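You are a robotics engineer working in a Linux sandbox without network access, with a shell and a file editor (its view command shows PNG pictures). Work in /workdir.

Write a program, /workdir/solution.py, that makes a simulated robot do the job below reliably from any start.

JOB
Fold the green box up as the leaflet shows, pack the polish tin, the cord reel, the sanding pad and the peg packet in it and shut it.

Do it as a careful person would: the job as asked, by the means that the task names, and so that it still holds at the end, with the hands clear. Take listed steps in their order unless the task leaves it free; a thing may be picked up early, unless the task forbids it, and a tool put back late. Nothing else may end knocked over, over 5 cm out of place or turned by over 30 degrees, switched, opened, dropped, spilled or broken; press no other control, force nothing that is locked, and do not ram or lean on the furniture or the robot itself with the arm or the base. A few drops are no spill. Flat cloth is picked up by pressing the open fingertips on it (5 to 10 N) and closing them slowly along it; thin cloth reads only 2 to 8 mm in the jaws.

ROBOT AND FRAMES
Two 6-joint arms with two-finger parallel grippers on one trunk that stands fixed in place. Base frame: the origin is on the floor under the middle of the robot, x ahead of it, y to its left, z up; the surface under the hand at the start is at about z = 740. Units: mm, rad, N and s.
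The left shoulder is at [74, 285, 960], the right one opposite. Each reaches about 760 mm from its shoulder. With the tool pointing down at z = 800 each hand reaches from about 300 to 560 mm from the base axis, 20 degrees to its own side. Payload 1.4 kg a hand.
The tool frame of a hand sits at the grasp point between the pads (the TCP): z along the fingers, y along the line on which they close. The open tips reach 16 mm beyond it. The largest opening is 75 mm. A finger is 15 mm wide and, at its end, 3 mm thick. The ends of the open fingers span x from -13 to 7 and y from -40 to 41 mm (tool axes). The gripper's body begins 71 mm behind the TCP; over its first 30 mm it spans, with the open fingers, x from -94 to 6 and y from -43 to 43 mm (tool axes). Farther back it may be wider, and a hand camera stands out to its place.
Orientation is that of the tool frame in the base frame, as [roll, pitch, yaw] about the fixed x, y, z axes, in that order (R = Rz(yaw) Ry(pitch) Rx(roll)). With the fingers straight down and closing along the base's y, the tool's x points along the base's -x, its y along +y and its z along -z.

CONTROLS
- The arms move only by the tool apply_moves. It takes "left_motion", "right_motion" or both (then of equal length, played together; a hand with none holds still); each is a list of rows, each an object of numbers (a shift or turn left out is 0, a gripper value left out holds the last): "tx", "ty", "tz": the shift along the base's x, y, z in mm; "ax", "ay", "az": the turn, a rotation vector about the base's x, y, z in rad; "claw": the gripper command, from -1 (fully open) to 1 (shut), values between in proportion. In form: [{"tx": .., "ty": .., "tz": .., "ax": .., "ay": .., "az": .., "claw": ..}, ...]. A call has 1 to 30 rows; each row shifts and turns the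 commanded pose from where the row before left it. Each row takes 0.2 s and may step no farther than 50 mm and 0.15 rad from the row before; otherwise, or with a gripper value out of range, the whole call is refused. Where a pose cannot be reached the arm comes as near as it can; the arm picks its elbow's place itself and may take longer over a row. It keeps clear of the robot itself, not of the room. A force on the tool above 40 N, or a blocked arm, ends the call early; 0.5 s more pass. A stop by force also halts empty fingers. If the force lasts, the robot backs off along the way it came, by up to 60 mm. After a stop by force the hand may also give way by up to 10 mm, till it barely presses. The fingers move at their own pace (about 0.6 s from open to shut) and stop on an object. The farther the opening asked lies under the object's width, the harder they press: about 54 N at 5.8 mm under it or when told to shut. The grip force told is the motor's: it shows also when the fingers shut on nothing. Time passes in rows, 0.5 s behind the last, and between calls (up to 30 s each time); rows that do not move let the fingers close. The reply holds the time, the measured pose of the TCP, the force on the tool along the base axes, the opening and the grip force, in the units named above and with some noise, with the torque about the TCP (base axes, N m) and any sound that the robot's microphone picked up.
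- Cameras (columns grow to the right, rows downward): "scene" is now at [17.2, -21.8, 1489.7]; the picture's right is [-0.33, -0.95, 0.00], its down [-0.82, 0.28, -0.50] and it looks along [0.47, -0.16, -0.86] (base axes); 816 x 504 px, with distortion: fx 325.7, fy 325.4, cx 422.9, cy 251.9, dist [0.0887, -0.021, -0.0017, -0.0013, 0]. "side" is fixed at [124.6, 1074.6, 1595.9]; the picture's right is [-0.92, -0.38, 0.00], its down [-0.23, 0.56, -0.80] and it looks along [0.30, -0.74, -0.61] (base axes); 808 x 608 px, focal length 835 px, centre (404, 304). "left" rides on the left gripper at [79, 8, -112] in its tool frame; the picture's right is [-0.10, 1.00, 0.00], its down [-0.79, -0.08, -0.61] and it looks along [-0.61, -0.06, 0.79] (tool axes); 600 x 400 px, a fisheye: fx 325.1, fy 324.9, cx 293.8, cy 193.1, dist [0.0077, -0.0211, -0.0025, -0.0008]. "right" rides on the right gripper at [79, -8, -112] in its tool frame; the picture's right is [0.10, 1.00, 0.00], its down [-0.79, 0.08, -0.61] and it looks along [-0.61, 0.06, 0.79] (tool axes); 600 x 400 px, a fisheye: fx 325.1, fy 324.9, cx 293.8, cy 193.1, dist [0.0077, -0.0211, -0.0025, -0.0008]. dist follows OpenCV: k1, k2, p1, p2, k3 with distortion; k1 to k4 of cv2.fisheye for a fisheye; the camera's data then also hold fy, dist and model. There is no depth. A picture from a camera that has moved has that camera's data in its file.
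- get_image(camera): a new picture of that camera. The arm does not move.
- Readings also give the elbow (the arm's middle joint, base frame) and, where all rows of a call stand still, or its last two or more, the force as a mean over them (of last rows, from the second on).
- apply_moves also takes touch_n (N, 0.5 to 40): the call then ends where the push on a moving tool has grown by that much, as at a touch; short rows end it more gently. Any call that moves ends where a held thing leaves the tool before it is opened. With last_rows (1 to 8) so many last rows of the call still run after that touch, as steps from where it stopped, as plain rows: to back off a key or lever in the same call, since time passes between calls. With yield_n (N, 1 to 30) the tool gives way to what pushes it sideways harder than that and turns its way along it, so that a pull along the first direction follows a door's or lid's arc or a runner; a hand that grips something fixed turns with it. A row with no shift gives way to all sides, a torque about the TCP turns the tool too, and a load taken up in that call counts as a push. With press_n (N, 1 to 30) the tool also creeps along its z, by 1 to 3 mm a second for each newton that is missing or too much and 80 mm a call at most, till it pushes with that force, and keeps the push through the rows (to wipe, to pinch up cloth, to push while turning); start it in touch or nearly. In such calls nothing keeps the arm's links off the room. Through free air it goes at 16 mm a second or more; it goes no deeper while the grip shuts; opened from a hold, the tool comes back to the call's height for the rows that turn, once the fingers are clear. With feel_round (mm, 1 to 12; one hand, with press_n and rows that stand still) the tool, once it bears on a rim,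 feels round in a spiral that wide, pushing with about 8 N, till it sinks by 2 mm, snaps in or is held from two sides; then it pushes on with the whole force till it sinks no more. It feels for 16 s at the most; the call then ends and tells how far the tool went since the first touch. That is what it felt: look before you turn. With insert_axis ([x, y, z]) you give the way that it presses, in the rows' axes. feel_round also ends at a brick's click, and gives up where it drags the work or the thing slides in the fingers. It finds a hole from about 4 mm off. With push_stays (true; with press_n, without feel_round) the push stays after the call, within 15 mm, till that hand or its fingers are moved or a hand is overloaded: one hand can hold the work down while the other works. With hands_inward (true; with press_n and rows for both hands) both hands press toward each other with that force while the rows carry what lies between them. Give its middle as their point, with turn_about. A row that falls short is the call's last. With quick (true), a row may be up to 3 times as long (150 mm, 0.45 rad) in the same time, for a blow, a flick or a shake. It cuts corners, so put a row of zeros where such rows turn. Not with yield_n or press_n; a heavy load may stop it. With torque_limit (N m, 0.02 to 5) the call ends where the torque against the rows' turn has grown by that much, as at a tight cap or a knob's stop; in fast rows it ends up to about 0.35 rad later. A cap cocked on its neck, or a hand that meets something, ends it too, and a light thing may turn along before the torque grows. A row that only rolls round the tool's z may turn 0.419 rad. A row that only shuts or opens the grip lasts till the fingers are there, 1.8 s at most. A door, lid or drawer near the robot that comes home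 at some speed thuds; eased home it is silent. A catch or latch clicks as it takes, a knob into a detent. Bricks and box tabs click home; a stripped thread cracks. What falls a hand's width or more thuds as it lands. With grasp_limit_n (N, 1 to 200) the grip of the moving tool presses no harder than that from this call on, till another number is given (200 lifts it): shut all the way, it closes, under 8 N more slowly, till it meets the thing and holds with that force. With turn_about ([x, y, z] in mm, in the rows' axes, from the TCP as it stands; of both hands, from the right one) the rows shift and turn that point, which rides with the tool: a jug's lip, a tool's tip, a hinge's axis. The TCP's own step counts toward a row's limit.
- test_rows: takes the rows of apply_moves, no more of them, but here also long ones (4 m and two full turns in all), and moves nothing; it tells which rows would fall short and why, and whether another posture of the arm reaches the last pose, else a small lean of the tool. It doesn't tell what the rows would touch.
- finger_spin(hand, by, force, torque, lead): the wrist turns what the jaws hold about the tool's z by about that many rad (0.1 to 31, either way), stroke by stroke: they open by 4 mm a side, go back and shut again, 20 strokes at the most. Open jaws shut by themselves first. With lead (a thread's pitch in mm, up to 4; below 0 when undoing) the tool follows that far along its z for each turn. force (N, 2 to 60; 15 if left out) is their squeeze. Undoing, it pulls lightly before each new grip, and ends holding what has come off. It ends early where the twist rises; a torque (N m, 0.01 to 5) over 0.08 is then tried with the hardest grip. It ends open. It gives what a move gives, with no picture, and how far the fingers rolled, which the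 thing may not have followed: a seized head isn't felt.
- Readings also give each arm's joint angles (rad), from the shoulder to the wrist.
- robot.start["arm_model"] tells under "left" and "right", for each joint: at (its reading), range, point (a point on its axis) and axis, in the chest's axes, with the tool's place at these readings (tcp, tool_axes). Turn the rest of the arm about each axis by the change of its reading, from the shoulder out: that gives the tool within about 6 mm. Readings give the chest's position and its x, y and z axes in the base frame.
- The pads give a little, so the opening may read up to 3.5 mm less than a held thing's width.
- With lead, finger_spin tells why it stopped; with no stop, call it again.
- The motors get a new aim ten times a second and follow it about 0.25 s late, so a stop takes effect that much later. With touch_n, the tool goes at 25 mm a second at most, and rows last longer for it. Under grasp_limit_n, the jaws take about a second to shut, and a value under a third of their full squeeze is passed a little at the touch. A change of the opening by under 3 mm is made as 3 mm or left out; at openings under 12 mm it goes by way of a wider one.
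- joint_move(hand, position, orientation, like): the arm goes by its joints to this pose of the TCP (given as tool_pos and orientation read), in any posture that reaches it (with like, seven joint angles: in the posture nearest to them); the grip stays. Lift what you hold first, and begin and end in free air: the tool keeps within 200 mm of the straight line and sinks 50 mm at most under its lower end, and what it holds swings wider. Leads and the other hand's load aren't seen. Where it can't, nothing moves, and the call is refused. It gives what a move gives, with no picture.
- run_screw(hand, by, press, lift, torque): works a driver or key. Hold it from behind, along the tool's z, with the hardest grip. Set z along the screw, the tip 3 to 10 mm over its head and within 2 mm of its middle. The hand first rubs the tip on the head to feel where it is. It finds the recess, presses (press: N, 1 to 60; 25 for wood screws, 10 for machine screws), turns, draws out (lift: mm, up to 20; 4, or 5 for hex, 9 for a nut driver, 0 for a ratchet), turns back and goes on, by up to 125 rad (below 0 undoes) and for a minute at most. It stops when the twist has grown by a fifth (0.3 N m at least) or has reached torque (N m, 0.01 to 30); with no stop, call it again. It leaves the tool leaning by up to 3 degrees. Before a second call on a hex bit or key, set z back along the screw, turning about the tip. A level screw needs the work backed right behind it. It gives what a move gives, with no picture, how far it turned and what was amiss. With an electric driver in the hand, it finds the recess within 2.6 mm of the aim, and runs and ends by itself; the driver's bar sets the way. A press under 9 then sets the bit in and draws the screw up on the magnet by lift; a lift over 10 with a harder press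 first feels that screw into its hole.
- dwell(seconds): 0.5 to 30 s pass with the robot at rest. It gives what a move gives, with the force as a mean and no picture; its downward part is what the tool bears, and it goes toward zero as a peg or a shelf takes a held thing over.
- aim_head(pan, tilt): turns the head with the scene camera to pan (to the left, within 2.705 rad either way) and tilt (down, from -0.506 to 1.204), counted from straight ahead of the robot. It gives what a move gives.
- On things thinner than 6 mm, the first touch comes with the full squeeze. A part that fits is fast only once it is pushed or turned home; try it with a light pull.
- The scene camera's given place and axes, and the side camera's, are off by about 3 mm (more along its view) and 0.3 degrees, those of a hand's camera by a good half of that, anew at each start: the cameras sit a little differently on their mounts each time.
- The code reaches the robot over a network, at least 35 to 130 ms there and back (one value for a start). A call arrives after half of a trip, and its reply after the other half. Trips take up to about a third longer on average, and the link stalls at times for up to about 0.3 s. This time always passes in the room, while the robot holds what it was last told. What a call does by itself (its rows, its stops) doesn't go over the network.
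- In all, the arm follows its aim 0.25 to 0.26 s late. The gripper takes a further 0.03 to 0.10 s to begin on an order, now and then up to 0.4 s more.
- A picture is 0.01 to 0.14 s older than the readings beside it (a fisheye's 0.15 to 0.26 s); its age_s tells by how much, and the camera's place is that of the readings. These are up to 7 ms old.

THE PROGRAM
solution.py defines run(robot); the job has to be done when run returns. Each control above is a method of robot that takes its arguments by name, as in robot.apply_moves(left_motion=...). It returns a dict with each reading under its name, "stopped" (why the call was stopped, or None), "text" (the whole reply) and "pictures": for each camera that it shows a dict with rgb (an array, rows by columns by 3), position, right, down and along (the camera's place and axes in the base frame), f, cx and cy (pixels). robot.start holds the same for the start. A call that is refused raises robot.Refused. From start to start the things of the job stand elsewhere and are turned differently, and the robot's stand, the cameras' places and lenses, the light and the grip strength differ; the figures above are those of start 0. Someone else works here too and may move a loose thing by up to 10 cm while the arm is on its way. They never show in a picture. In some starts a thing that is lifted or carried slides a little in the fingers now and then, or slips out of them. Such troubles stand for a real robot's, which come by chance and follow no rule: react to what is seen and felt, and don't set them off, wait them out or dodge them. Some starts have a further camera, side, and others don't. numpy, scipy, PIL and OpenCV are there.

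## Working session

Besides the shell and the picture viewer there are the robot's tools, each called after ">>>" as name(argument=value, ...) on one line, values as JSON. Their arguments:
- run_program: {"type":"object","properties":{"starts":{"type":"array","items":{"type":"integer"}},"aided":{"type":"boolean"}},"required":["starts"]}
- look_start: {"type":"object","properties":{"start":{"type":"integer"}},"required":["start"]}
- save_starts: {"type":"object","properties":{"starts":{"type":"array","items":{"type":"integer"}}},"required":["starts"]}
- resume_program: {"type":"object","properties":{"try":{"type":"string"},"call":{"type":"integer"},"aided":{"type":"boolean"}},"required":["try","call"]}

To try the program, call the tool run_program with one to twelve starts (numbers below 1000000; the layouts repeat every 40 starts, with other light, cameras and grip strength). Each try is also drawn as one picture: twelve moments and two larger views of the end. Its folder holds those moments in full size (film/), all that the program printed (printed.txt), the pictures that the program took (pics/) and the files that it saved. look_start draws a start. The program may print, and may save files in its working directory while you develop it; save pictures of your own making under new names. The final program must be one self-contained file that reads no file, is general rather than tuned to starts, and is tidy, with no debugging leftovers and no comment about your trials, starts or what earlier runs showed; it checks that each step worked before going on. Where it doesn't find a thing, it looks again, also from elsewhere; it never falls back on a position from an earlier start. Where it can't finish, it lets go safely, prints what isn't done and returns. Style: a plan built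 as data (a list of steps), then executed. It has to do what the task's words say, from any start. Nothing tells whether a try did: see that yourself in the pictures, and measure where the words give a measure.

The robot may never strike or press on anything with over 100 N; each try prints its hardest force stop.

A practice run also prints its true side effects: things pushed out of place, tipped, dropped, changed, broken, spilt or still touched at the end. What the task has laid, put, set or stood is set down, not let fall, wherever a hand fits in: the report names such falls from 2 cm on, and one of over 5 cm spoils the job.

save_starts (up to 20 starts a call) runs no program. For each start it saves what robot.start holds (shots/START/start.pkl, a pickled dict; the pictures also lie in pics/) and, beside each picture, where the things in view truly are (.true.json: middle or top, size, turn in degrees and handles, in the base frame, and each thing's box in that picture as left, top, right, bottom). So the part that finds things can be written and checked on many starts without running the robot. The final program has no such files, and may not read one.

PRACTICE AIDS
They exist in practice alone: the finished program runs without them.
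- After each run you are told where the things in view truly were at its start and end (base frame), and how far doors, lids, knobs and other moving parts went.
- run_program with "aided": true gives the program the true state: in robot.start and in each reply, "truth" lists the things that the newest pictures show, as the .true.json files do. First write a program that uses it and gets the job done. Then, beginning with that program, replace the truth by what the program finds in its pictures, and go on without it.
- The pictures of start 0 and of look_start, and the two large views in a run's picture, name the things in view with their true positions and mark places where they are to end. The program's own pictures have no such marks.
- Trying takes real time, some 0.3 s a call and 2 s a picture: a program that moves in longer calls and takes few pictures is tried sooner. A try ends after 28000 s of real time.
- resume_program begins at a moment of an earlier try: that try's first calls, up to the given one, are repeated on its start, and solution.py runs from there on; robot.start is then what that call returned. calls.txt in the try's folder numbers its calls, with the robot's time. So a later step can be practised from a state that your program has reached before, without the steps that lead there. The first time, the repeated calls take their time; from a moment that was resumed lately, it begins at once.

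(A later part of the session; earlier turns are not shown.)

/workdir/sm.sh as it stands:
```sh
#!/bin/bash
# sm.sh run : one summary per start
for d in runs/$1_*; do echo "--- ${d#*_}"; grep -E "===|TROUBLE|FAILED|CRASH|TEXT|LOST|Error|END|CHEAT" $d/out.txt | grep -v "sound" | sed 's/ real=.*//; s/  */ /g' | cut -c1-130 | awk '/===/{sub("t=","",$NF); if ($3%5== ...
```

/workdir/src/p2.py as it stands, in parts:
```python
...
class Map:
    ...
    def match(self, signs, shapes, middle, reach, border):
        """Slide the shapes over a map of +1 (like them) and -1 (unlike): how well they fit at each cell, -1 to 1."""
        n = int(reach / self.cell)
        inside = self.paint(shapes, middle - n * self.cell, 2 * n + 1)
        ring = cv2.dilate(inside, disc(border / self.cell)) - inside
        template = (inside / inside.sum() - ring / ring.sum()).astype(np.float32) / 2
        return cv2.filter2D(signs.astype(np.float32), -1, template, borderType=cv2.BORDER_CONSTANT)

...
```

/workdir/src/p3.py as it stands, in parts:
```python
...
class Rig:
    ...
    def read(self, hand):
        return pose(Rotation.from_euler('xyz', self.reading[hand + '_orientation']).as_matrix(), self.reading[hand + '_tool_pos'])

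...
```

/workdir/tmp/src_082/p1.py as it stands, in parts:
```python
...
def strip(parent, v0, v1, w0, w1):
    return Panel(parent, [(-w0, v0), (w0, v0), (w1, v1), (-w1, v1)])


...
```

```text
truly, parts that move: green box left side turns from 90 (shut) to 0 (open) degrees: 0 at the start, -0.6 to 1.2 on the way, 1.2 at the end; green box left front ear turns from 90 (shut) to 0 (open) degrees: -0 at the start, -0 to 0.6 on the way, 0.5 at the end; green box left back ear turns from 90 (shut) to 0 (open) degrees: 0 at the start, 0 to 1.8 on the way, 1.3 at the end; green box front wall turns from 90 (shut) to 0 (open) degrees: -0 at the start, -0 to 0.4 on the way, 0.3 at the end; green box wall top turns from 90 (shut) to 0 (open) degrees: -0 at the start, -0 to 0.1 on the way, -0 at the end; green box inner wall turns from 90 (shut) to 0 (open) degrees: -0 at the start, -0 to -0 on the way, -0 at the end; green box back wall turns from 90 (shut) to 0 (open) degrees: -0 at the start, -0.6 to 0.4 on the way, 0.1 at the end; green box left lid wing turns from 90 (shut) to 0 (open) degrees: 0 at the start, 0 to 0.1 on the way, 0.1 at the end

start 56: the program ran to its end; ended at 584 s after 289 calls; force stops 0; side effects: none; picture: runs/093_start56/film.png
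truly, at the start (base frame, mm): green box middle [333.0, 174.0, 741.0], turned -13.0 degrees; polish tin middle [330.0, -79.0, 750.0], turned 138.0 degrees; green box inside top [333.0, 176.0, 743.0], turned -13.0 degrees; cord reel middle [392.0, -190.0, 751.0], turned -136.0 degrees; sanding pad middle [490.0, -65.0, 750.0], turned -12.0 degrees; peg packet middle [615.0, -132.0, 750.0], turned -173.0 degrees; green box front wall middle [307.0, 66.0, 741.0], turned to -0.0 degrees (shut 90.0, open 0.0); green box wall top middle [301.0, 40.0, 741.0], turned to -0.0 degrees (shut 90.0, open 0.0); green box inner wall middle [295.0, 14.0, 741.0], turned to 0.0 degrees (shut 90.0, open 0.0); green box left side middle [225.0, 200.0, 741.0], turned to 0.0 degrees (shut 90.0, open 0.0); green box left front ear middle [199.0, 91.0, 741.0], turned to -0.0 degrees (shut 90.0, open 0.0); green box right side middle [441.0, 149.0, 741.0], turned to 0.0 degrees (shut 90.0, open 0.0); green box right front ear middle [414.0, 39.0, 741.0], turned to -0.0 degrees (shut 90.0, open 0.0); green box back wall middle [359.0, 282.0, 741.0], turned to -0.0 degrees (shut 90.0, open 0.0); green box left back ear middle [251.0, 307.0, 741.0], turned to 0.0 degrees (shut 90.0, open 0.0); green box right back ear middle [466.0, 256.0, 741.0], turned to 0.0 degrees (shut 90.0, open 0.0)
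truly, at the end (base frame, mm): green box middle [373.0, 8.0, 741.0], turned -1.0 degrees; polish tin middle [423.0, -363.0, 750.0], turned 138.0 degrees; green box inside top [373.0, 10.0, 743.0], turned -1.0 degrees; cord reel middle [425.0, -274.0, 751.0], turned -136.0 degrees; sanding pad middle [501.0, -301.0, 750.0], turned 0.0 degrees; peg packet middle [615.0, -132.0, 750.0], turned -173.0 degrees; green box lid flap middle [380.0, 326.0, 742.0], turned to 0.0 degrees (shut 90.0, open 0.0); green box left lid wing middle [277.0, 230.0, 742.0], turned to 0.1 degrees (shut 90.0, open 0.0); green box lid middle [378.0, 225.0, 741.0], turned to -0.0 degrees (shut 90.0, open 0.0); green work shorts middle [452.0, -614.0, 768.0], its own corners (two of the hem, then the upper outer ends) [[509.0, -560.0, 741.0], [490.0, -709.0, 741.0], [444.0, -649.0, 764.0], [387.0, -476.0, 742.0]], the middle of its top edge [455.0, -535.0, 766.0], 22% lying open; green box inner wall middle [370.0, -157.0, 742.0], turned to -0.0 degrees (shut 90.0, open 0.0); green box right lid wing middle [478.0, 226.0, 742.0], turned to 0.1 degrees (shut 90.0, open 0.0); green box left back ear middle [265.0, 121.0, 742.0], turned to 0.1 degrees (shut 90.0, open 0.0); green box wall top middle [370.0, -130.0, 742.0], turned to -0.0 degrees (shut 90.0, open 0.0); green box left front ear middle [260.0, -102.0, 742.0], turned to 0.2 degrees (shut 90.0, open 0.0); green box back wall middle [375.0, 119.0, 741.0], turned to 0.0 degrees (shut 90.0, open 0.0)
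truly, parts that move: green box front wall turns from 90 (shut) to 0 (open) degrees: -0 at the start, -0 to 0.4 on the way, 0.1 at the end; green box wall top turns from 90 (shut) to 0 (open) degrees: -0 at the start, -0 to -0 on the way, -0 at the end; green box inner wall turns from 90 (shut) to 0 (open) degrees: 0 at the start, 0 to 0 on the way, -0 at the end; green box left side turns from 90 (shut) to 0 (open) degrees: 0 at the start, 0 to 0.3 on the way, 0.2 at the end; green box left front ear turns from 90 (shut) to 0 (open) degrees: -0 at the start, -0 to 0.3 on the way, 0.2 at the end; green box right side turns from 90 (shut) to 0 (open) degrees: 0 at the start, 0 to 115.3 on the way, 64.9 at the end; green box right front ear turns from 90 (shut) to 0 (open) degrees: -0 at the start, -0 to -0 on the way, -0 at the end; green box back wall turns from 90 (shut) to 0 (open) degrees: -0 at the start, -0.4 to 0.3 on the way, 0 at the end

start 59: the program ran to its end; ended at 1697 s after 924 calls; force stops 1, the hardest at 40 N; side effects: none; picture: runs/093_start59/film.png
truly, at the start (base frame, mm): green box middle [510.0, 169.0, 741.0], turned 41.0 degrees; polish tin middle [374.0, -257.0, 750.0], turned 79.0 degrees; green box inside top [508.0, 170.0, 743.0], turned 41.0 degrees; cord reel middle [411.0, -99.0, 751.0], turned 162.0 degrees; sanding pad middle [503.0, -72.0, 750.0], turned -147.0 degrees; peg packet middle [644.0, -217.0, 750.0], turned 66.0 degrees; green box left back ear middle [354.0, 178.0, 741.0], turned to 0.0 degrees (shut 90.0, open 0.0); green box left side middle [427.0, 95.0, 741.0], turned to 0.0 degrees (shut 90.0, open 0.0); green box left lid wing middle [289.0, 266.0, 741.0], turned to 0.0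 degrees (shut 90.0, open 0.0); green box back wall middle [436.0, 252.0, 741.0], turned to -0.0 degrees (shut 90.0, open 0.0); green box lid middle [366.0, 331.0, 741.0], turned to -0.0 degrees (shut 90.0, open 0.0); green box left front ear middle [501.0, 11.0, 741.0], turned to -0.0 degrees (shut 90.0, open 0.0); green box lid flap middle [299.0, 406.0, 741.0], turned to 0.0 degrees (shut 90.0, open 0.0); green box front wall middle [583.0, 86.0, 741.0], turned to -0.0 degrees (shut 90.0, open 0.0); green box right back ear middle [519.0, 324.0, 741.0], turned to 0.0 degrees (shut 90.0, open 0.0); green box right lid wing middle [440.0, 400.0, 741.0], turned to 0.0 degrees (shut 90.0, open 0.0)
truly, at the end (base frame, mm): green box middle [404.0, 2.0, 741.0], turned 3.0 degrees; polish tin middle [359.0, 37.0, 753.0], turned 81.0 degrees; green box inside top [404.0, 3.0, 743.0], turned 3.0 degrees; cord reel middle [446.0, -32.0, 754.0], turned 164.0 degrees; sanding pad middle [428.0, 42.0, 753.0], turned -178.0 degrees; peg packet middle [374.0, -38.0, 753.0], turned 3.0 degrees; green box lid middle [399.0, 111.0, 859.0], turned to 47.8 degrees (shut 90.0, open 0.0); green box left lid wing middle [319.0, 89.0, 860.0], turned to 94.8 degrees (shut 90.0, open 0.0); green box lid flap middle [400.0, 83.0, 942.0], turned to 77.6 degrees (shut 90.0, open 0.0); green box left front ear middle [350.0, -84.0, 766.0], turned to 89.6 degrees (shut 90.0, open 0.0); green box back wall middle [399.0, 104.0, 760.0], turned to 48.4 degrees (shut 90.0, open 0.0); green box wall top middle [408.0, -82.0, 789.0], turned to 91.8 degrees (shut 90.0, open 0.0); green box left back ear middle [341.0, 83.0, 766.0], turned to 89.0 degrees (shut 90.0, open 0.0); green box front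 wall middle [408.0, -85.0, 766.0], turned to 89.4 degrees (shut 90.0, open 0.0); green box right lid wing middle [479.0, 96.0, 860.0], turned to 99.0 degrees (shut 90.0, open 0.0); green box inner wall middle [407.0, -78.0, 766.0], turned to 87.3 degrees (shut 90.0, open 0.0)
truly, parts that move: green box left back ear turns from 90 (shut) to 0 (open) degrees: 0 at the start, -45.2 to 158.3 on the way, 89 at the end; green box left side turns from 90 (shut) to 0 (open) degrees: 0 at the start, -0.1 to 151.4 on the way, 89.6 at the end; green box left lid wing turns from 90 (shut) to 0 (open) degrees: 0 at the start, -0.4 to 167.1 on the way, 94.8 at the end; green box back wall turns from 90 (shut) to 0 (open) degrees: -0 at the start, -0.4 to 90.6 on the way, 48.4 at the end; green box lid turns from 90 (shut) to 0 (open) degrees: -0 at the start, -0.8 to 85.4 on the way, 47.8 at the end; green box left front ear turns from 90 (shut) to 0 (open) degrees: -0 at the start, -45.2 to 152.8 on the way, 89.6 at the end; green box lid flap turns from 90 (shut) to 0 (open) degrees: 0 at the start, 0 to 135.5 on the way, 77.6 at the end; green box front wall turns from 90 (shut) to 0 (open) degrees: -0 at the start, -0.9 to 90.5 on the way, 89.4 at the end

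start 65: the program ran to its end; ended at 1472 s after 796 calls; force stops 1, the hardest at 40 N; side effects: none; picture: runs/093_start65/film.png
truly, at the start (base frame, mm): green box middle [522.0, 272.0, 741.0], turned -172.0 degrees; polish tin middle [540.0, -179.0, 750.0], turned 77.0 degrees; green box inside top [523.0, 271.0, 743.0], turned -172.0 degrees; cord reel middle [428.0, -191.0, 751.0], turned 71.0 degrees; sanding pad middle [414.0, -86.0, 750.0], turned -136.0 degrees; peg packet middle [494.0, -270.0, 750.0], turned 31.0 degrees; green box right back ear middle [429.0, 147.0, 741.0], turned to 0.0 degrees (shut 90.0, open 0.0); green box right side middle [413.0, 256.0, 741.0], turned to 0.0 degrees (shut 90.0, open 0.0); green box right lid wing middle [455.0, 41.0, 741.0], turned to 0.0 degrees (shut 90.0, open 0.0); green box back wall middle [539.0, 163.0, 741.0], turned to -0.0 degrees (shut 90.0, open 0.0); green box right front ear middle [397.0, 368.0, 741.0], turned to -0.0 degrees (shut 90.0, open 0.0); green box lid middle [554.0, 59.0, 741.0], turned to 0.0 degrees (shut 90.0, open 0.0); green box front wall middle [506.0, 382.0, 741.0], turned to -0.0 degrees (shut 90.0, open 0.0); green box lid flap middle [569.0, -41.0, 741.0], turned to 0.0 degrees (shut 90.0, open 0.0); green work shorts middle [552.0, -664.0, 768.0], its own corners (two of the hem, then the upper outer ends) [[609.0, -610.0, 741.0], [590.0, -759.0, 741.0], [544.0, -699.0, 764.0], [487.0, -526.0, 742.0]], the middle of its top edge [555.0, -585.0, 766.0], 22% lying open; green box wall top middle [502.0, 409.0, 741.0], turned to -0.0 degrees (shut 90.0, open 0.0)
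truly, at the end (base frame, mm): green box middle [400.0, 14.0, 741.0], turned 0.0 degrees; polish tin middle [360.0, 47.0, 753.0], turned 78.0 degrees; green box inside top [400.0, 16.0, 743.0], turned 0.0 degrees; cord reel middle [438.0, -21.0, 754.0], turned 72.0 degrees; sanding pad middle [432.0, 50.0, 753.0], turned 178.0 degrees; peg packet middle [371.0, -25.0, 753.0], turned 0.0 degrees; green box left back ear middle [341.0, 97.0, 765.0], turned to 89.4 degrees (shut 90.0, open 0.0); green box back wall middle [400.0, 102.0, 766.0], turned to 87.4 degrees (shut 90.0, open 0.0); green box left front ear middle [343.0, -69.0, 766.0], turned to 89.6 degrees (shut 90.0, open 0.0); green box wall top middle [401.0, -69.0, 789.0], turned to 92.7 degrees (shut 90.0, open 0.0); green work shorts middle [552.0, -664.0, 768.0], its own corners (two of the hem, then the upper outer ends) [[609.0, -610.0, 741.0], [590.0, -759.0, 741.0], [544.0, -699.0, 764.0], [487.0, -526.0, 742.0]], the middle of its top edge [555.0, -585.0, 766.0], 22% lying open; green box right back ear middle [460.0, 98.0, 766.0], turned to 89.4 degrees (shut 90.0, open 0.0); green box front wall middle [401.0, -73.0, 766.0], turned to 89.4 degrees (shut 90.0, open 0.0); green box inner wall middle [401.0, -66.0, 766.0], turned to 86.5 degrees (shut 90.0, open 0.0); green box lid flap middle [401.0, -61.0, 771.0], turned to 87.2 degrees (shut 90.0, open 0.0); green box right front ear middle [458.0, -69.0, 766.0], turned to 89.6 degrees (shut 90.0, open 0.0)
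truly, parts that move: green box right back ear turns from 90 (shut) to 0 (open) degrees: 0 at the start, -28.7 to 163.9 on the way, 89.4 at the end; green box right side turns from 90 (shut) to 0 (open) degrees: 0 at the start, 0 to 147.1 on the way, 89.5 at the end; green box right lid wing turns from 90 (shut) to 0 (open) degrees: 0 at the start, 0 to 157.5 on the way, 90.4 at the end; green box back wall turns from 90 (shut) to 0 (open) degrees: -0 at the start, -0.3 to 90.6 on the way, 87.4 at the end; green box right front ear turns from 90 (shut) to 0 (open) degrees: -0 at the start, -28.7 to 156.2 on the way, 89.6 at the end; green box lid turns from 90 (shut) to 0 (open) degrees: 0 at the start, -0.7 to 92.4 on the way, 92.4 at the end; green box front wall turns from 90 (shut) to 0 (open) degrees: -0 at the start, -0.3 to 90.6 on the way, 89.4 at the end; green box lid flap turns from 90 (shut) to 0 (open) degrees: 0 at the start, 0 to 114.8 on the way, 87.2 at the end

start 68: the program ran to its end; ended at 137 s after 100 calls; force stops 0; side effects: none; picture: runs/093_start68/film.png
truly, at the start (base frame, mm): green box middle [491.0, 174.0, 741.0], turned 3.0 degrees; polish tin middle [475.0, -63.0, 750.0], turned -75.0 degrees; green box inside top [491.0, 175.0, 743.0], turned 3.0 degrees; cord reel middle [475.0, -148.0, 751.0], turned 164.0 degrees; sanding pad middle [600.0, -210.0, 750.0], turned 0.0 degrees; peg packet middle [692.0, -67.0, 750.0], turned 105.0 degrees; green box left front ear middle [387.0, 56.0, 741.0], turned to -0.0 degrees (shut 90.0, open 0.0); green box left side middle [381.0, 168.0, 741.0], turned to 0.0 degrees (shut 90.0, open 0.0); green box left back ear middle [375.0, 278.0, 741.0], turned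 to 0.0 degrees (shut 90.0, open 0.0); green box front wall middle [497.0, 63.0, 741.0], turned to -0.0 degrees (shut 90.0, open 0.0); green box wall top middle [498.0, 36.0, 741.0], turned to -0.0 degrees (shut 90.0, open 0.0); green box inner wall middle [500.0, 9.0, 741.0], turned to 0.0 degrees (shut 90.0, open 0.0); green box back wall middle [485.0, 284.0, 741.0], turned to -0.0 degrees (shut 90.0, open 0.0); green box left lid wing middle [379.0, 387.0, 741.0], turned to 0.0 degrees (shut 90.0, open 0.0); green work shorts middle [602.0, -614.0, 768.0], its own corners (two of the hem, then the upper outer ends) [[659.0, -559.0, 741.0], [640.0, -709.0, 741.0], [594.0, -648.0, 764.0], [537.0, -476.0, 742.0]], the middle of its top edge [606.0, -535.0, 766.0], 22% lying open; green box right front ear middle [608.0, 67.0, 741.0], turned to -0.0 degrees (shut 90.0, open 0.0)
truly, at the end (base frame, mm): green box middle [491.0, 174.0, 741.0], turned 3.0 degrees; polish tin middle [439.0, -361.0, 750.0], turned -76.0 degrees; green box inside top [491.0, 175.0, 743.0], turned 3.0 degrees; cord reel middle [441.0, -273.0, 751.0], turned 165.0 degrees; sanding pad middle [600.0, -210.0, 750.0], turned 0.0 degrees; peg packet middle [692.0, -67.0, 750.0], turned 105.0 degrees; green box left lid wing middle [379.0, 387.0, 741.0], turned to 0.0 degrees (shut 90.0, open 0.0); green box left back ear middle [375.0, 278.0, 741.0], turned to 0.0 degrees (shut 90.0, open 0.0); green box inner wall middle [500.0, 9.0, 741.0], turned to 0.0 degrees (shut 90.0, open 0.0); green box wall top middle [498.0, 36.0, 741.0], turned to -0.0 degrees (shut 90.0, open 0.0); green box lid middle [480.0, 390.0, 741.0], turned to 0.0 degrees (shut 90.0, open 0.0); green box lid flap middle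 [475.0, 490.0, 741.0], turned to 0.0 degrees (shut 90.0, open 0.0); green box right front ear middle [608.0, 67.0, 741.0], turned to -0.0 degrees (shut 90.0, open 0.0); green box front wall middle [497.0, 63.0, 741.0], turned to -0.0 degrees (shut 90.0, open 0.0); green box back wall middle [485.0, 284.0, 741.0], turned to -0.0 degrees (shut 90.0, open 0.0); green box left side middle [381.0, 168.0, 741.0], turned to 0.0 degrees (shut 90.0, open 0.0)
truly, parts that move: green box left front ear turns from 90 (shut) to 0 (open) degrees: -0 at the start, -0 to -0 on the way, -0 at the end; green box left side turns from 90 (shut) to 0 (open) degrees: 0 at the start, 0 to 0 on the way, 0 at the end; green box left back ear turns from 90 (shut) to 0 (open) degrees: 0 at the start, 0 to 0 on the way, 0 at the end; green box front wall turns from 90 (shut) to 0 (open) degrees: -0 at the start, -0 to -0 on the way, -0 at the end; green box wall top turns from 90 (shut) to 0 (open) degrees: -0 at the start, -0 to -0 on the way, -0 at the end; green box inner wall turns from 90 (shut) to 0 (open) degrees: 0 at the start, 0 to 0 on the way, 0 at the end; green box back wall turns from 90 (shut) to 0 (open) degrees: -0 at the start, -0 to -0 on the way, -0 at the end; green box left lid wing turns from 90 (shut) to 0 (open) degrees: 0 at the start, 0 to 0 on the way, 0 at the end

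start 75: the program ran to its end; ended at 433 s after 243 calls; force stops 2, the hardest at 40 N; side effects: none; picture: runs/093_start75/film.png
truly, at the start (base frame, mm): green box middle [418.0, 223.0, 741.0], turned -11.0 degrees; polish tin middle [318.0, -3.0, 750.0], turned -22.0 degrees; green box inside top [418.0, 225.0, 743.0], turned -11.0 degrees; cord reel middle [444.0, -160.0, 751.0], turned -72.0 degrees; sanding pad middle [490.0, -70.0, 750.0], turned 8.0 degrees; peg packet middle [400.0, -39.0, 750.0], turned 90.0 degrees; green box left side middle [309.0, 244.0, 741.0], turned to 0.0 degrees (shut 90.0, open 0.0); green box left front ear middle [288.0, 134.0, 741.0], turned to -0.0 degrees (shut 90.0, open 0.0); green box left back ear middle [330.0, 352.0, 741.0], turned to 0.0 degrees (shut 90.0, open 0.0); green box front wall middle [397.0, 114.0, 741.0], turned to -0.0 degrees (shut 90.0, open 0.0); green box back wall middle [439.0, 332.0, 741.0], turned to -0.0 degrees (shut 90.0, open 0.0); green box wall top middle [391.0, 87.0, 741.0], turned to -0.0 degrees (shut 90.0, open 0.0); green work shorts middle [452.0, -564.0, 768.0], its own corners (two of the hem, then the upper outer ends) [[509.0, -510.0, 741.0], [490.0, -659.0, 741.0], [444.0, -599.0, 764.0], [387.0, -426.0, 742.0]], the middle of its top edge [455.0, -485.0, 766.0], 22% lying open; green box inner wall middle [386.0, 61.0, 741.0], turned to 0.0 degrees (shut 90.0, open 0.0); green box right side middle [526.0, 202.0, 741.0], turned to 0.0 degrees (shut 90.0, open 0.0); green box left lid wing middle [361.0, 458.0, 741.0], turned to 0.0 degrees (shut 90.0, open 0.0)
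truly, at the end (base frame, mm): green box middle [367.0, 245.0, 742.0], turned -13.0 degrees; polish tin middle [428.0, -274.0, 750.0], turned -22.0 degrees; green box inside top [367.0, 246.0, 743.0], turned -13.0 degrees; cord reel middle [476.0, -348.0, 751.0], turned -72.0 degrees; sanding pad middle [522.0, -273.0, 750.0], turned 1.0 degrees; peg packet middle [385.0, -348.0, 750.0], turned 0.0 degrees; green box right side middle [474.0, 219.0, 742.0], turned to 0.6 degrees (shut 90.0, open 0.0); green box right back ear middle [500.0, 326.0, 742.0], turned to 1.2 degrees (shut 90.0, open 0.0); green box back wall middle [392.0, 352.0, 742.0], turned to -0.0 degrees (shut 90.0, open 0.0); green box right front ear middle [448.0, 110.0, 742.0], turned to 0.3 degrees (shut 90.0, open 0.0); green box right lid wing middle [515.0, 435.0, 742.0], turned to 0.0 degrees (shut 90.0, open 0.0); green box front wall middle [341.0, 137.0, 742.0], turned to 0.2 degrees (shut 90.0, open 0.0); green box lid middle [417.0, 455.0, 741.0], turned to 0.0 degrees (shut 90.0, open 0.0); green box wall top middle [335.0, 110.0, 742.0], turned to -0.1 degrees (shut 90.0, open 0.0); box leaflet middle [698.0, 230.0, 873.0], turned -103.0 degrees; green box left side middle [259.0, 270.0, 742.0], turned to 0.3 degrees (shut 90.0, open 0.0)
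truly, parts that move: green box left side turns from 90 (shut) to 0 (open) degrees: 0 at the start, -0.3 to 1.1 on the way, 0.3 at the end; green box left front ear turns from 90 (shut) to 0 (open) degrees: -0 at the start, -0 to 0.4 on the way, 0.4 at the end; green box left back ear turns from 90 (shut) to 0 (open) degrees: 0 at the start, 0 to 1.5 on the way, 1 at the end; green box front wall turns from 90 (shut) to 0 (open) degrees: -0 at the start, -0 to 1.1 on the way, 0.2 at the end; green box back wall turns from 90 (shut) to 0 (open) degrees: -0 at the start, -0 to 0.2 on the way, -0 at the end; green box wall top turns from 90 (shut) to 0 (open) degrees: -0 at the start, -0.1 to -0 on the way, -0.1 at the end; green box inner wall turns from 90 (shut) to 0 (open) degrees: 0 at the start, 0 to 0 on the way, 0 at the end; green box right side turns from 90 (shut) to 0 (open) degrees: 0 at the start, -0.3 to 3.9 on the way, 0.6 at the end

start 41: the program ran to its end; ended at 1599 s after 863 calls; force stops 0; side effects: none; picture: runs/093_start41/film.png
truly, at the start (base frame, mm): green box middle [478.0, 145.0, 741.0], turned 33.0 degrees; polish tin middle [526.0, -293.0, 750.0], turned 59.0 degrees; green box inside top [477.0, 146.0, 743.0], turned 33.0 degrees; cord reel middle [496.0, -125.0, 751.0], turned -90.0 degrees; sanding pad middle [407.0, -238.0, 750.0], turned -100.0 degrees; peg packet middle [729.0, -161.0, 750.0], turned -149.0 degrees; green box left side middle [385.0, 84.0, 741.0], turned to 0.0 degrees (shut 90.0, open 0.0); green box left back ear middle [325.0, 176.0, 741.0], turned to 0.0 degrees (shut 90.0, open 0.0); green box back wall middle [417.0, 237.0, 741.0], turned to -0.0 degrees (shut 90.0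, open 0.0); green box left front ear middle [447.0, -10.0, 741.0], turned to -0.0 degrees (shut 90.0, open 0.0); green box left lid wing middle [273.0, 273.0, 741.0], turned to 0.0 degrees (shut 90.0, open 0.0); green box lid middle [359.0, 326.0, 741.0], turned to -0.0 degrees (shut 90.0, open 0.0); green box front wall middle [539.0, 52.0, 741.0], turned to -0.0 degrees (shut 90.0, open 0.0); green box wall top middle [554.0, 29.0, 741.0], turned to -0.0 degrees (shut 90.0, open 0.0); green box inner wall middle [569.0, 7.0, 741.0], turned to 0.0 degrees (shut 90.0, open 0.0); green box right side middle [570.0, 206.0, 741.0], turned to 0.0 degrees (shut 90.0, open 0.0)
truly, at the end (base frame, mm): green box middle [401.0, 5.0, 741.0], turned 0.0 degrees; polish tin middle [362.0, 42.0, 753.0], turned 59.0 degrees; green box inside top [401.0, 6.0, 743.0], turned 0.0 degrees; cord reel middle [438.0, -29.0, 754.0], turned -86.0 degrees; sanding pad middle [431.0, 42.0, 753.0], turned 179.0 degrees; peg packet middle [372.0, -33.0, 753.0], turned 180.0 degrees; green box left back ear middle [342.0, 89.0, 766.0], turned to 89.4 degrees (shut 90.0, open 0.0); green box back wall middle [402.0, 92.0, 766.0], turned to 87.4 degrees (shut 90.0, open 0.0); green box left front ear middle [343.0, -78.0, 766.0], turned to 89.6 degrees (shut 90.0, open 0.0); green box wall top middle [401.0, -79.0, 789.0], turned to 92.0 degrees (shut 90.0, open 0.0); green box front wall middle [401.0, -82.0, 766.0], turned to 89.4 degrees (shut 90.0, open 0.0); green work shorts middle [552.0, -664.0, 768.0], its own corners (two of the hem, then the upper outer ends) [[609.0, -610.0, 741.0], [590.0, -759.0, 741.0], [544.0, -699.0, 764.0], [487.0, -526.0, 742.0]], the middle of its top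 edge [555.0, -585.0, 766.0], 22% lying open; green box inner wall middle [401.0, -75.0, 766.0], turned to 87.1 degrees (shut 90.0, open 0.0); green box lid flap middle [401.0, -70.0, 770.0], turned to 87.2 degrees (shut 90.0, open 0.0); green box right back ear middle [461.0, 88.0, 766.0], turned to 89.4 degrees (shut 90.0, open 0.0); green box right front ear middle [458.0, -79.0, 766.0], turned to 89.6 degrees (shut 90.0, open 0.0)
truly, parts that move: green box left side turns from 90 (shut) to 0 (open) degrees: 0 at the start, 0 to 152.2 on the way, 89.9 at the end; green box left back ear turns from 90 (shut) to 0 (open) degrees: 0 at the start, -49.5 to 162.7 on the way, 89.4 at the end; green box back wall turns from 90 (shut) to 0 (open) degrees: -0 at the start, -0.3 to 90.6 on the way, 87.4 at the end; green box left front ear turns from 90 (shut) to 0 (open) degrees: -0 at the start, -49.5 to 149.6 on the way, 89.6 at the end; green box left lid wing turns from 90 (shut) to 0 (open) degrees: 0 at the start, 0 to 172 on the way, 98.9 at the end; green box lid turns from 90 (shut) to 0 (open) degrees: -0 at the start, -0.7 to 92.4 on the way, 92.4 at the end; green box front wall turns from 90 (shut) to 0 (open) degrees: -0 at the start, -0.2 to 90.5 on the way, 89.4 at the end; green box wall top turns from 90 (shut) to 0 (open) degrees: -0 at the start, -0.1 to 104.3 on the way, 92 at the end

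start 44: the program ran to its end; ended at 762 s after 440 calls; force stops 1, the hardest at 43 N; side effects: none; picture: runs/093_start44/film.png
truly, at the start (base frame, mm): green box middle [446.0, 99.0, 741.0], turned 24.0 degrees; polish tin middle [434.0, -201.0, 750.0], turned -57.0 degrees; green box inside top [445.0, 101.0, 743.0], turned 24.0 degrees; cord reel middle [648.0, -217.0, 751.0], turned -11.0 degrees; sanding pad middle [558.0, -149.0, 750.0], turned -65.0 degrees; peg packet middle [492.0, -350.0, 750.0], turned 159.0 degrees; green box left side middle [345.0, 55.0, 741.0], turned to 0.0 degrees (shut 90.0, open 0.0); green box left back ear middle [301.0, 156.0, 741.0], turned to 0.0 degrees (shut 90.0, open 0.0); green box back wall middle [402.0, 201.0, 741.0], turned to -0.0 degrees (shut 90.0, open 0.0); green box left front ear middle [390.0, -48.0, 741.0], turned to -0.0 degrees (shut 90.0, open 0.0); green box left lid wing middle [266.0, 260.0, 741.0], turned to 0.0 degrees (shut 90.0, open 0.0); green box front wall middle [490.0, -2.0, 741.0], turned to -0.0 degrees (shut 90.0, open 0.0); green box lid middle [359.0, 297.0, 741.0], turned to -0.0 degrees (shut 90.0, open 0.0); green box wall top middle [501.0, -27.0, 741.0], turned to -0.0 degrees (shut 90.0, open 0.0); green box right side middle [547.0, 144.0, 741.0], turned to 0.0 degrees (shut 90.0, open 0.0); green box right back ear middle [503.0, 244.0, 741.0], turned to 0.0 degrees (shut 90.0, open 0.0)
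truly, at the end (base frame, mm): green box middle [413.0, 12.0, 741.0], turned 2.0 degrees; polish tin middle [422.0, -276.0, 750.0], turned -57.0 degrees; green box inside top [413.0, 14.0, 743.0], turned 2.0 degrees; cord reel middle [452.0, -427.0, 751.0], turned -11.0 degrees; sanding pad middle [526.0, -276.0, 750.0], turned 0.0 degrees; peg packet middle [492.0, -350.0, 750.0], turned 159.0 degrees; green box lid flap middle [401.0, 329.0, 742.0], turned to 0.0 degrees (shut 90.0, open 0.0); green box inner wall middle [419.0, -153.0, 742.0], turned to -0.0 degrees (shut 90.0, open 0.0); green box lid middle [405.0, 228.0, 742.0], turned to -0.1 degrees (shut 90.0, open 0.0); green box wall top middle [418.0, -126.0, 742.0], turned to -0.1 degrees (shut 90.0, open 0.0); green box left lid wing middle [304.0, 228.0, 742.0], turned to 0.0 degrees (shut 90.0, open 0.0); green box left front ear middle [320.0, -104.0, 763.0], turned to 0.2 degrees (shut 90.0, open 0.0); green box front wall middle [417.0, -98.0, 742.0], turned to 0.1 degrees (shut 90.0, open 0.0); green box right lid wing middle [505.0, 235.0, 742.0], turned to 0.0 degrees (shut 90.0, open 0.0); green box right front ear middle [527.0, -96.0, 742.0], turned to 0.2 degrees (shut 90.0, open 0.0); green box left back ear middle [312.0, 119.0, 763.0], turned to 0.1 degrees (shut 90.0, open 0.0)
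truly, parts that move: green box left side turns from 90 (shut) to 0 (open) degrees: 0 at the start, -0.5 to 112.7 on the way, 63.1 at the end; green box left back ear turns from 90 (shut) to 0 (open) degrees: 0 at the start, 0 to 0.2 on the way, 0.1 at the end; green box back wall turns from 90 (shut) to 0 (open) degrees: -0 at the start, -0.1 to 0.2 on the way, 0.1 at the end; green box left front ear turns from 90 (shut) to 0 (open) degrees: -0 at the start, -0 to 0.3 on the way, 0.2 at the end; green box left lid wing turns from 90 (shut) to 0 (open) degrees: 0 at the start, 0 to 0 on the way, 0 at the end; green box front wall turns from 90 (shut) to 0 (open) degrees: -0 at the start, -0 to 0.3 on the way, 0.1 at the end; green box lid turns from 90 (shut) to 0 (open) degrees: -0 at the start, -0.2 to -0 on the way, -0.1 at the end; green box wall top turns from 90 (shut) to 0 (open) degrees: -0 at the start, -0.1 to -0 on the way, -0.1 at the end

start 49: the program ran to its end; ended at 1534 s after 826 calls; force stops 0; side effects: none; picture: runs/093_start49/film.png
truly, at the start (base frame, mm): green box middle [405.0, 184.0, 741.0], turned 17.0 degrees; polish tin middle [364.0, -248.0, 750.0], turned -107.0 degrees; green box inside top [404.0, 185.0, 743.0], turned 17.0 degrees; cord reel middle [383.0, -131.0, 751.0], turned 84.0 degrees; sanding pad middle [291.0, -177.0, 750.0], turned 2.0 degrees; peg packet middle [470.0, -259.0, 750.0], turned -71.0 degrees; green box left side middle [299.0, 151.0, 741.0], turned to 0.0 degrees (shut 90.0, open 0.0); green box left front ear middle [332.0, 44.0, 741.0], turned to -0.0 degrees (shut 90.0, open 0.0); green box front wall middle [437.0, 78.0, 741.0], turned to -0.0 degrees (shut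 90.0, open 0.0); green box wall top middle [445.0, 51.0, 741.0], turned to -0.0 degrees (shut 90.0, open 0.0); green box inner wall middle [453.0, 26.0, 741.0], turned to 0.0 degrees (shut 90.0, open 0.0); green box left back ear middle [267.0, 257.0, 741.0], turned to 0.0 degrees (shut 90.0, open 0.0); green box back wall middle [373.0, 289.0, 741.0], turned to -0.0 degrees (shut 90.0, open 0.0); green box right side middle [511.0, 216.0, 741.0], turned to 0.0 degrees (shut 90.0, open 0.0); green box right front ear middle [543.0, 108.0, 741.0], turned to -0.0 degrees (shut 90.0, open 0.0); green box right back ear middle [479.0, 321.0, 741.0], turned to 0.0 degrees (shut 90.0, open 0.0)
truly, at the end (base frame, mm): green box middle [377.0, 4.0, 741.0], turned 5.0 degrees; polish tin middle [332.0, 34.0, 753.0], turned -101.0 degrees; green box inside top [377.0, 6.0, 743.0], turned 5.0 degrees; cord reel middle [419.0, -28.0, 754.0], turned 90.0 degrees; sanding pad middle [403.0, 43.0, 753.0], turned 4.0 degrees; peg packet middle [347.0, -37.0, 753.0], turned 4.0 degrees; green work shorts middle [452.0, -614.0, 768.0], its own corners (two of the hem, then the upper outer ends) [[509.0, -560.0, 741.0], [490.0, -709.0, 741.0], [444.0, -648.0, 764.0], [387.0, -476.0, 742.0]], the middle of its top edge [456.0, -535.0, 766.0], 22% lying open; green box left back ear middle [311.0, 82.0, 765.0], turned to 89.4 degrees (shut 90.0, open 0.0); green box back wall middle [369.0, 92.0, 766.0], turned to 87.4 degrees (shut 90.0, open 0.0); green box left front ear middle [328.0, -84.0, 765.0], turned to 89.6 degrees (shut 90.0, open 0.0); green box wall top middle [385.0, -79.0, 789.0], turned to 92.3 degrees (shut 90.0, open 0.0); green box front wall middle [385.0,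 -82.0, 766.0], turned to 89.4 degrees (shut 90.0, open 0.0); green box right back ear middle [428.0, 93.0, 765.0], turned to 89.5 degrees (shut 90.0, open 0.0); green box inner wall middle [385.0, -75.0, 766.0], turned to 86.8 degrees (shut 90.0, open 0.0); green box lid flap middle [384.0, -70.0, 770.0], turned to 87.1 degrees (shut 90.0, open 0.0); green box right front ear middle [441.0, -73.0, 765.0], turned to 89.6 degrees (shut 90.0, open 0.0)
truly, parts that move: green box left side turns from 90 (shut) to 0 (open) degrees: 0 at the start, -0.3 to 159.8 on the way, 90.2 at the end; green box left front ear turns from 90 (shut) to 0 (open) degrees: -0 at the start, -74.9 to 151 on the way, 89.6 at the end; green box front wall turns from 90 (shut) to 0 (open) degrees: -0 at the start, -0.2 to 90.5 on the way, 89.4 at the end; green box wall top turns from 90 (shut) to 0 (open) degrees: -0 at the start, -0 to 103.1 on the way, 92.3 at the end; green box inner wall turns from 90 (shut) to 0 (open) degrees: 0 at the start, -0.5 to 111.8 on the way, 86.8 at the end; green box left back ear turns from 90 (shut) to 0 (open) degrees: 0 at the start, -74.8 to 160.5 on the way, 89.4 at the end; green box back wall turns from 90 (shut) to 0 (open) degrees: -0 at the start, -0.7 to 90.6 on the way, 87.4 at the end; green box right side turns from 90 (shut) to 0 (open) degrees: 0 at the start, 0 to 160.1 on the way, 91.3 at the end

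start 64: the program ran to its end; ended at 634 s after 404 calls; force stops 0; side effects: none; picture: runs/093_start64/film.png
truly, at the start (base frame, mm): green box middle [472.0, 317.0, 741.0], turned 171.0 degrees; polish tin middle [256.0, 90.0, 750.0], turned -178.0 degrees; green box inside top [472.0, 315.0, 743.0], turned 171.0 degrees; cord reel middle [423.0, -244.0, 751.0], turned -179.0 degrees; sanding pad middle [314.0, -86.0, 750.0], turned -56.0 degrees; peg packet middle [487.0, -90.0, 750.0], turned -105.0 degrees; green work shorts middle [452.0, -564.0, 768.0], its own corners (two of the hem, then the upper outer ends) [[509.0, -510.0, 741.0], [490.0, -659.0, 741.0], [444.0, -598.0, 764.0], [387.0, -426.0, 742.0]], the middle of its top edge [456.0, -485.0, 766.0], 22% lying open; green box right back ear middle [346.0, 225.0, 741.0], turned to 0.0 degrees (shut 90.0, open 0.0); green box right lid wing middle [339.0, 116.0, 741.0], turned to 0.0 degrees (shut 90.0, open 0.0); green box right side middle [363.0, 334.0, 741.0], turned to 0.0 degrees (shut 90.0, open 0.0); green box back wall middle [455.0, 208.0, 741.0], turned to -0.0 degrees (shut 90.0, open 0.0); green box lid middle [439.0, 103.0, 741.0], turned to 0.0 degrees (shut 90.0, open 0.0); green box lid flap middle [424.0, 4.0, 741.0], turned to 0.0 degrees (shut 90.0, open 0.0); green box right front ear middle [380.0, 445.0, 741.0], turned to -0.0 degrees (shut 90.0, open 0.0); green box left lid wing middle [538.0, 85.0, 741.0], turned to 0.0 degrees (shut 90.0, open 0.0); green box left back ear middle [564.0, 191.0, 741.0], turned to 0.0 degrees (shut 90.0, open 0.0)
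truly, at the end (base frame, mm): green box middle [472.0, 317.0, 741.0], turned 171.0 degrees; polish tin middle [516.0, -265.0, 750.0], turned -146.0 degrees; green box inside top [472.0, 315.0, 743.0], turned 171.0 degrees; cord reel middle [338.0, -269.0, 751.0], turned -177.0 degrees; sanding pad middle [428.0, -325.0, 750.0], turned 2.0 degrees; peg packet middle [487.0, -90.0, 750.0], turned -105.0 degrees; green box right front ear middle [380.0, 445.0, 741.0], turned to -0.0 degrees (shut 90.0, open 0.0); green box right side middle [363.0, 334.0, 741.0], turned to 0.0 degrees (shut 90.0, open 0.0); green box right back ear middle [346.0, 225.0, 741.0], turned to 0.0 degrees (shut 90.0, open 0.0); green box front wall middle [489.0, 427.0, 741.0], turned to -0.0 degrees (shut 90.0, open 0.0); green box wall top middle [493.0, 454.0, 741.0], turned to -0.0 degrees (shut 90.0, open 0.0); green box inner wall middle [497.0, 480.0, 741.0], turned to 0.0 degrees (shut 90.0, open 0.0); green box lid flap middle [424.0, 4.0, 741.0], turned to 0.0 degrees (shut 90.0, open 0.0); green work shorts middle [452.0, -564.0, 768.0], its own corners (two of the hem, then the upper outer ends) [[509.0, -510.0, 741.0], [490.0, -659.0, 741.0], [444.0, -598.0, 764.0], [387.0, -426.0, 742.0]], the middle of its top edge [456.0, -485.0, 766.0], 22% lying open; green box back wall middle [455.0, 208.0, 741.0], turned to -0.0 degrees (shut 90.0, open 0.0); green box right lid wing middle [339.0, 116.0, 741.0], turned to 0.0 degrees (shut 90.0, open 0.0)
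truly, parts that move: green box right back ear turns from 90 (shut) to 0 (open) degrees: 0 at the start, 0 to 0 on the way, 0 at the end; green box right lid wing turns from 90 (shut) to 0 (open) degrees: 0 at the start, 0 to 0 on the way, 0 at the end; green box right side turns from 90 (shut) to 0 (open) degrees: 0 at the start, 0 to 0 on the way, 0 at the end; green box back wall turns from 90 (shut) to 0 (open) degrees: -0 at the start, -0 to -0 on the way, -0 at the end; green box lid turns from 90 (shut) to 0 (open) degrees: 0 at the start, 0 to 0 on the way, 0 at the end; green box lid flap turns from 90 (shut) to 0 (open) degrees: 0 at the start, 0 to 0 on the way, 0 at the end; green box right front ear turns from 90 (shut) to 0 (open) degrees: -0 at the start, -0 to -0 on the way, -0 at the end; green box left lid wing turns from 90 (shut) to 0 (open) degrees: 0 at the start, 0 to 0 on the way, 0 at the end
```

```bash
cd /workdir; ./sm.sh 093 | cut -c1-150
```

```text
--- start41
0@0 5@181 
  s6 [235] TROUBLE the flap has not come up 10@591 
  s14 [467] TEXT stopped in row 2 (right hand): the held thing left the tool 
  s14 [485] TEXT heard: click, click 15@888 
  s16 [593] TROUBLE the flap has not come up 20@1363 25@1592 
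  s25 [863] END t=1599 
--- start43
0@0 5@258 10@555 
  s13 [450] TROUBLE the flap has not come up 
  s14 [546] TROUBLE the tabs have not clicked 
  s14 [598] TROUBLE the tabs have not clicked 
  s14 [641] TEXT heard: click, click 15@1194 
  s15 [675] TEXT stopped in row 1 (left hand): the force on the tool passed its limit at 40 N (the readings are from after the stop) 
  s15 [686] TEXT stopped in row 4 (left hand): the force on the tool passed its limit at 43 N (the readings are from after the stop) 
  s15 [696] TEXT stopped in row 2 (left hand): the force on the tool passed its limit at 40 N (the readings are from after the stop) 
  s15 [708] TROUBLE the flap has not come up 20@1548 
  s22 [877] TROUBLE the peg packet is not in the fingers 25@1773 
  s25 [958] END t=1781 
--- start44
0@0 
  s3 [127] TROUBLE the flap has not come up 
  s3 [191] TROUBLE the flap has not come up 5@412 
  s7 [345] TROUBLE the far side does not stay upright 
  s7 [392] TROUBLE the far side does not stay upright 
  s7 [430] TEXT stopped in row 7 (right hand): the force on the tool passed its limit at 43 N (the readings are from after the stop) 
  s7 [440] TROUBLE the far side does not stay upright 
  s7 [440] FAILED set the far side upright the far side does not stay upright 
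--- start49
0@0 
  s3 [138] TROUBLE the flap has not come up 
  s3 [189] TROUBLE the flap has not come up 5@409 10@748 
  s14 [561] TEXT heard: click, click 15@1050 20@1305 
  s24 [801] TEXT stopped in row 1 (right hand): the held thing left the tool 
  s24 [802] TEXT stopped in row 2 (right hand): the held thing left the tool 
  s24 [802] TROUBLE stopped in row 2 (right hand): the held thing left the tool; the comma 25@1526 
  s25 [826] END t=1534 
--- start5
0@0 
  s4 [196] TROUBLE the box will not go to its place 5@381 10@702 
  s14 [509] TEXT stopped in row 3 (right hand): the held thing left the tool 
  s14 [534] TEXT heard: click, click 15@1027 20@1308 25@1526 
  s25 [809] END t=1533 
--- start50
0@0 
  s3 [140] TROUBLE the flap has not come up 
  s3 [188] TROUBLE the flap has not come up 5@430 
  s6 [350] TROUBLE the flap has not come up 
  s6 [408] TROUBLE the flap has not come up 
  s6 [465] TROUBLE the flap has not come up 
  s6 [465] FAILED raise the other side the flap has not come up 
--- start56
0@0 
  s4 [171] TROUBLE the box will not go to its place 
  s4 [230] TROUBLE the box will not go to its place 
  s4 [289] TROUBLE the box will not go to its place 
  s4 [289] FAILED tow the blank to its place the box will not go to its place 
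--- start59
0@0 
  s2 [81] TROUBLE the sanding pad is not in the fingers 
  s3 [155] TROUBLE the flap has not come up 5@344 10@600 
  s13 [475] TROUBLE the flap has not come up 
  s13 [499] TEXT stopped in row 4 (right hand): the held thing left the tool 
  s14 [543] TEXT stopped in row 3 (right hand): the held thing left the tool 
  s14 [559] TEXT heard: click, click 15@1034 
  s15 [630] TROUBLE the flap has not come up 
  s15 [668] TEXT stopped in row 2 (left hand): the force on the tool passed its limit at 40 N (the readings are from after the stop) 20@1488 
  s24 [906] TEXT stopped in row 11 (right hand): the held thing left the tool 25@1689 
  s25 [924] END t=1697 
--- start64
0@0 
  s2 [164] TROUBLE the things are still in the way 
  s2 [285] TROUBLE the things are still in the way 
  s2 [404] TROUBLE the things are still in the way 
  s2 [404] FAILED clear the way the things are still in the way 
--- start65
0@0 
  s3 [110] TEXT stopped in row 4 (left hand): the force on the tool passed its limit at 40 N (the readings are from after the stop) 
  s3 [139] TROUBLE the flap has not come up 5@339 10@643 
  s14 [491] TEXT stopped in row 3 (right hand): the held thing left the tool 
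  s14 [508] TEXT heard: click, click 15@944 20@1247 
  s24 [771] TEXT stopped in row 11 (right hand): the held thing left the tool 
  s24 [772] TEXT stopped in row 3 (right hand): the held thing left the tool 
  s24 [772] TROUBLE stopped in row 3 (right hand): the held thing left the tool; the comma 
  s24 [774] TEXT stopped in row 6 (right hand): the held thing left the tool 25@1464 
  s25 [796] END t=1472 
--- start68
0@0 
  s2 [78] TROUBLE the sanding pad is not where it was 
  s2 [89] TROUBLE the sanding pad is not where it was 
  s2 [100] TROUBLE the sanding pad is not where it was 
  s2 [100] FAILED clear the way the sanding pad is not where it was 
--- start75
0@0 
  s3 [135] TEXT stopped in row 6 (left hand): the force on the tool passed its limit at 40 N (the readings are from after the stop) 
  s3 [136] TROUBLE the flap has not come up 
  s3 [183] TROUBLE the flap has not come up 
  s3 [231] TEXT stopped in row 9 (left hand): the force on the tool passed its limit at 40 N (the readings are from after the stop) 
  s3 [243] TROUBLE the flap has not come up 
  s3 [243] FAILED raise one side the flap has not come up 
```

```bash
cd /workdir; cat > tmp/pl.py <<'EOF'
import re, sys, glob
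for d in sorted(glob.glob(f'runs/{sys.argv[1]}_*')):
    out = open(d + '/out.txt').read().split('\n'); mv = {}
    for l in open(d + '/moves.txt'):
        m = re.match(r'\[(\d+)\] [LR] (\d+) .* o ([\d.]+)', l)
        if m: mv[int(m.group(1))] = (int(m.group(2)), float(m.group(3)), l)
    ev = [(int(re.match(r'\[(\d+)\]', l).group(1)), l) for l in out if re.match(r'\[(\d+)\]', l)]
    step = ''
    for i, (n, l) in enumerate(ev):
        if '===' in l: step = l.split()[2]
        if 'pinch_up' in l:
            end = next((m for m, k in ev[i + 1:] if 'track' in k or 'TROUBLE' in k), n + 60); bad = any('TROUBLE' in k for m, k in ev[i + 1:] if m == end)
            s = []
            for m in range(n + 2, end + 1):
                if m in mv:
                    rows, o, t = mv[m]
                    if rows == 5 and 'push' in t: s.append(f'| {o:.0f}')
                    elif 'push' in t and o < 60 and rows in (4, 10, 9): s.append(f'{o:.0f}')
                    if o < 4: break
            print(d[-7:].strip('_'), step, n, 'BAD' if bad else 'ok', ' '.join(s)[:130])
EOF
python3 tmp/pl.py 093 | head -70
```

```text
start41 3 77 ok | 69 43 | 74 | 69 58 41 24 2
start41 6 182 BAD | 69 43 | 72 44 | 73 | 71 41 | 74 | 69 35 | 70
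start41 6 254 ok | 69 49 | 69 56 | 62 58 53 43 23 2
start41 13 416 ok | 67 45 | 70 51 | 64 57 54 43 25 3
start41 15 512 ok | 65 53 | 66 44 | 61 57 47 30 25 25 25 25 25 25 12 | 54 9 3
start41 16 558 BAD | 63 3
start41 16 611 ok | 64 38 | 69 36 | 68 | 61 37 | 49 48 42 38 28 12 3
start41 17 664 ok | 66 56 | 66 48 | 60 49 24 13 | 44 11 3
start43 3 113 ok | 70 36 | 73 44 | 74 | 74 56 | 73 58 46 20 13 | 50 | 55 36 14 2
start43 6 243 ok | 68 40 | 72 44 | 74 | 70 46 | 58 50 45 40 30 16 2
start43 13 413 BAD | 65 20 0
start43 13 465 ok | 63 48 | 63 48 | 60 56 53 50 48 46 37 22 2
start43 15 668 BAD | 65 35 | 69 | 65 30 | 62 60 | 67 52 | 64 58 56 | 57 39 | 57 49 32 22 19
start43 16 729 ok | 64 42 | 66 44 | 55 50 38 25 8 2
start43 17 756 ok | 64 54 | 65 49 | 60 49 31 24 21 | 52 9 3
start44 3 90 BAD | 71 44 | 73 42 | 62 42 27 0
start44 3 137 BAD | 69 41 | 70 35 | 69 48 24 0
start44 3 201 ok | 68 53 | 70 53 | 67 58 48 22 2
start49 3 101 BAD | 70 40 | 60 17 0
start49 3 150 BAD | 68 17 0
start49 3 199 ok | 68 59 | 63 48 | 57 51 44 37 23 3
start49 6 311 ok | 68 57 | 69 50 | 61 58 50 39 14 3
start49 13 495 ok | 69 50 | 72 55 | 65 60 56 45 29 11 3
start49 15 581 ok | 65 40 | 69 35 | 71 | 70 53 | 68 57 50 32 23 2
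start49 16 625 ok | 62 52 | 59 43 | 53 44 38 28 7 3
start49 17 652 ok | 64 51 | 65 41 | 52 44 22 3
start5 3 100 ok | 67 42 | 71 40 | 74 | 68 48 | 60 56 50 43 31 12 2
start5 6 280 ok | 66 43 | 74 52 | 71 59 51 42 24 2
start5 13 456 ok | 65 36 | 72 50 | 67 58 55 25 2
start5 15 562 ok | 64 42 | 67 49 | 62 57 52 46 18 2
start5 16 597 ok | 65 42 | 67 48 | 57 56 48 36 19 2
start5 17 624 ok | 62 45 | 62 38 | 52 41 23 2
start50 3 101 BAD | 70 40 | 68 28 0
start50 3 150 BAD | 70 24 0
start50 3 198 ok | 66 35 | 72 53 | 69 58 56 45 30 18 8
start50 6 313 BAD | 72 45 | 67 28 0
start50 6 369 BAD | 73 46 | 64 21 0
start50 6 427 BAD | 70 47 | 54 12 0
start56 3 93 ok | 68 | 66 52 | 56 52 45 36 18 2
start59 3 114 BAD | 70 17 0
start59 3 165 ok | 71 | 70 49 | 65 59 52 38 21 3
start59 6 269 ok | 67 46 | 72 58 | 64 55 47 35 14 2
start59 13 434 BAD | 74 48 | 62 20 0
start59 13 481 ok | 72 49 | 66 49 | 62 60 58 55 49 37 15 | 57 42 | 49 46 35 19 3
start59 15 587 BAD | 67 40 | 70 39 | 72 | 63 22 0
start59 15 647 ok | 67 50 | 65 49 | 59 54 40 22 15 | 52 10 3
start59 16 688 ok | 64 49 | 59 45 | 56 48 38 23 3
start59 17 714 ok | 62 55 | 64 50 | 58 51 23 17 | 56 20 3
start65 3 101 BAD | 71 39 | 61 16 0
start65 3 149 ok | 71 | 69 53 | 60 55 44 32 12 2
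start65 6 272 ok | 70 | 70 55 | 66 58 45 29 19 15 | 60 21 2
start65 13 440 ok | 69 49 | 67 48 | 63 57 51 28 7 3
start65 15 536 ok | 66 55 | 66 50 | 58 55 39 23 2
start65 16 571 ok | 62 46 | 55 36 | 55 43 35 25 9 2
start65 17 607 ok | 64 56 | 65 49 | 60 55 41 22 17 | 57 20 2
start75 3 99 BAD | 69 34 | 73 42 | 63 51 31 14 0
start75 3 146 BAD | 72 38 | 62 18 0
start75 3 198 BAD | 65 18 0
```

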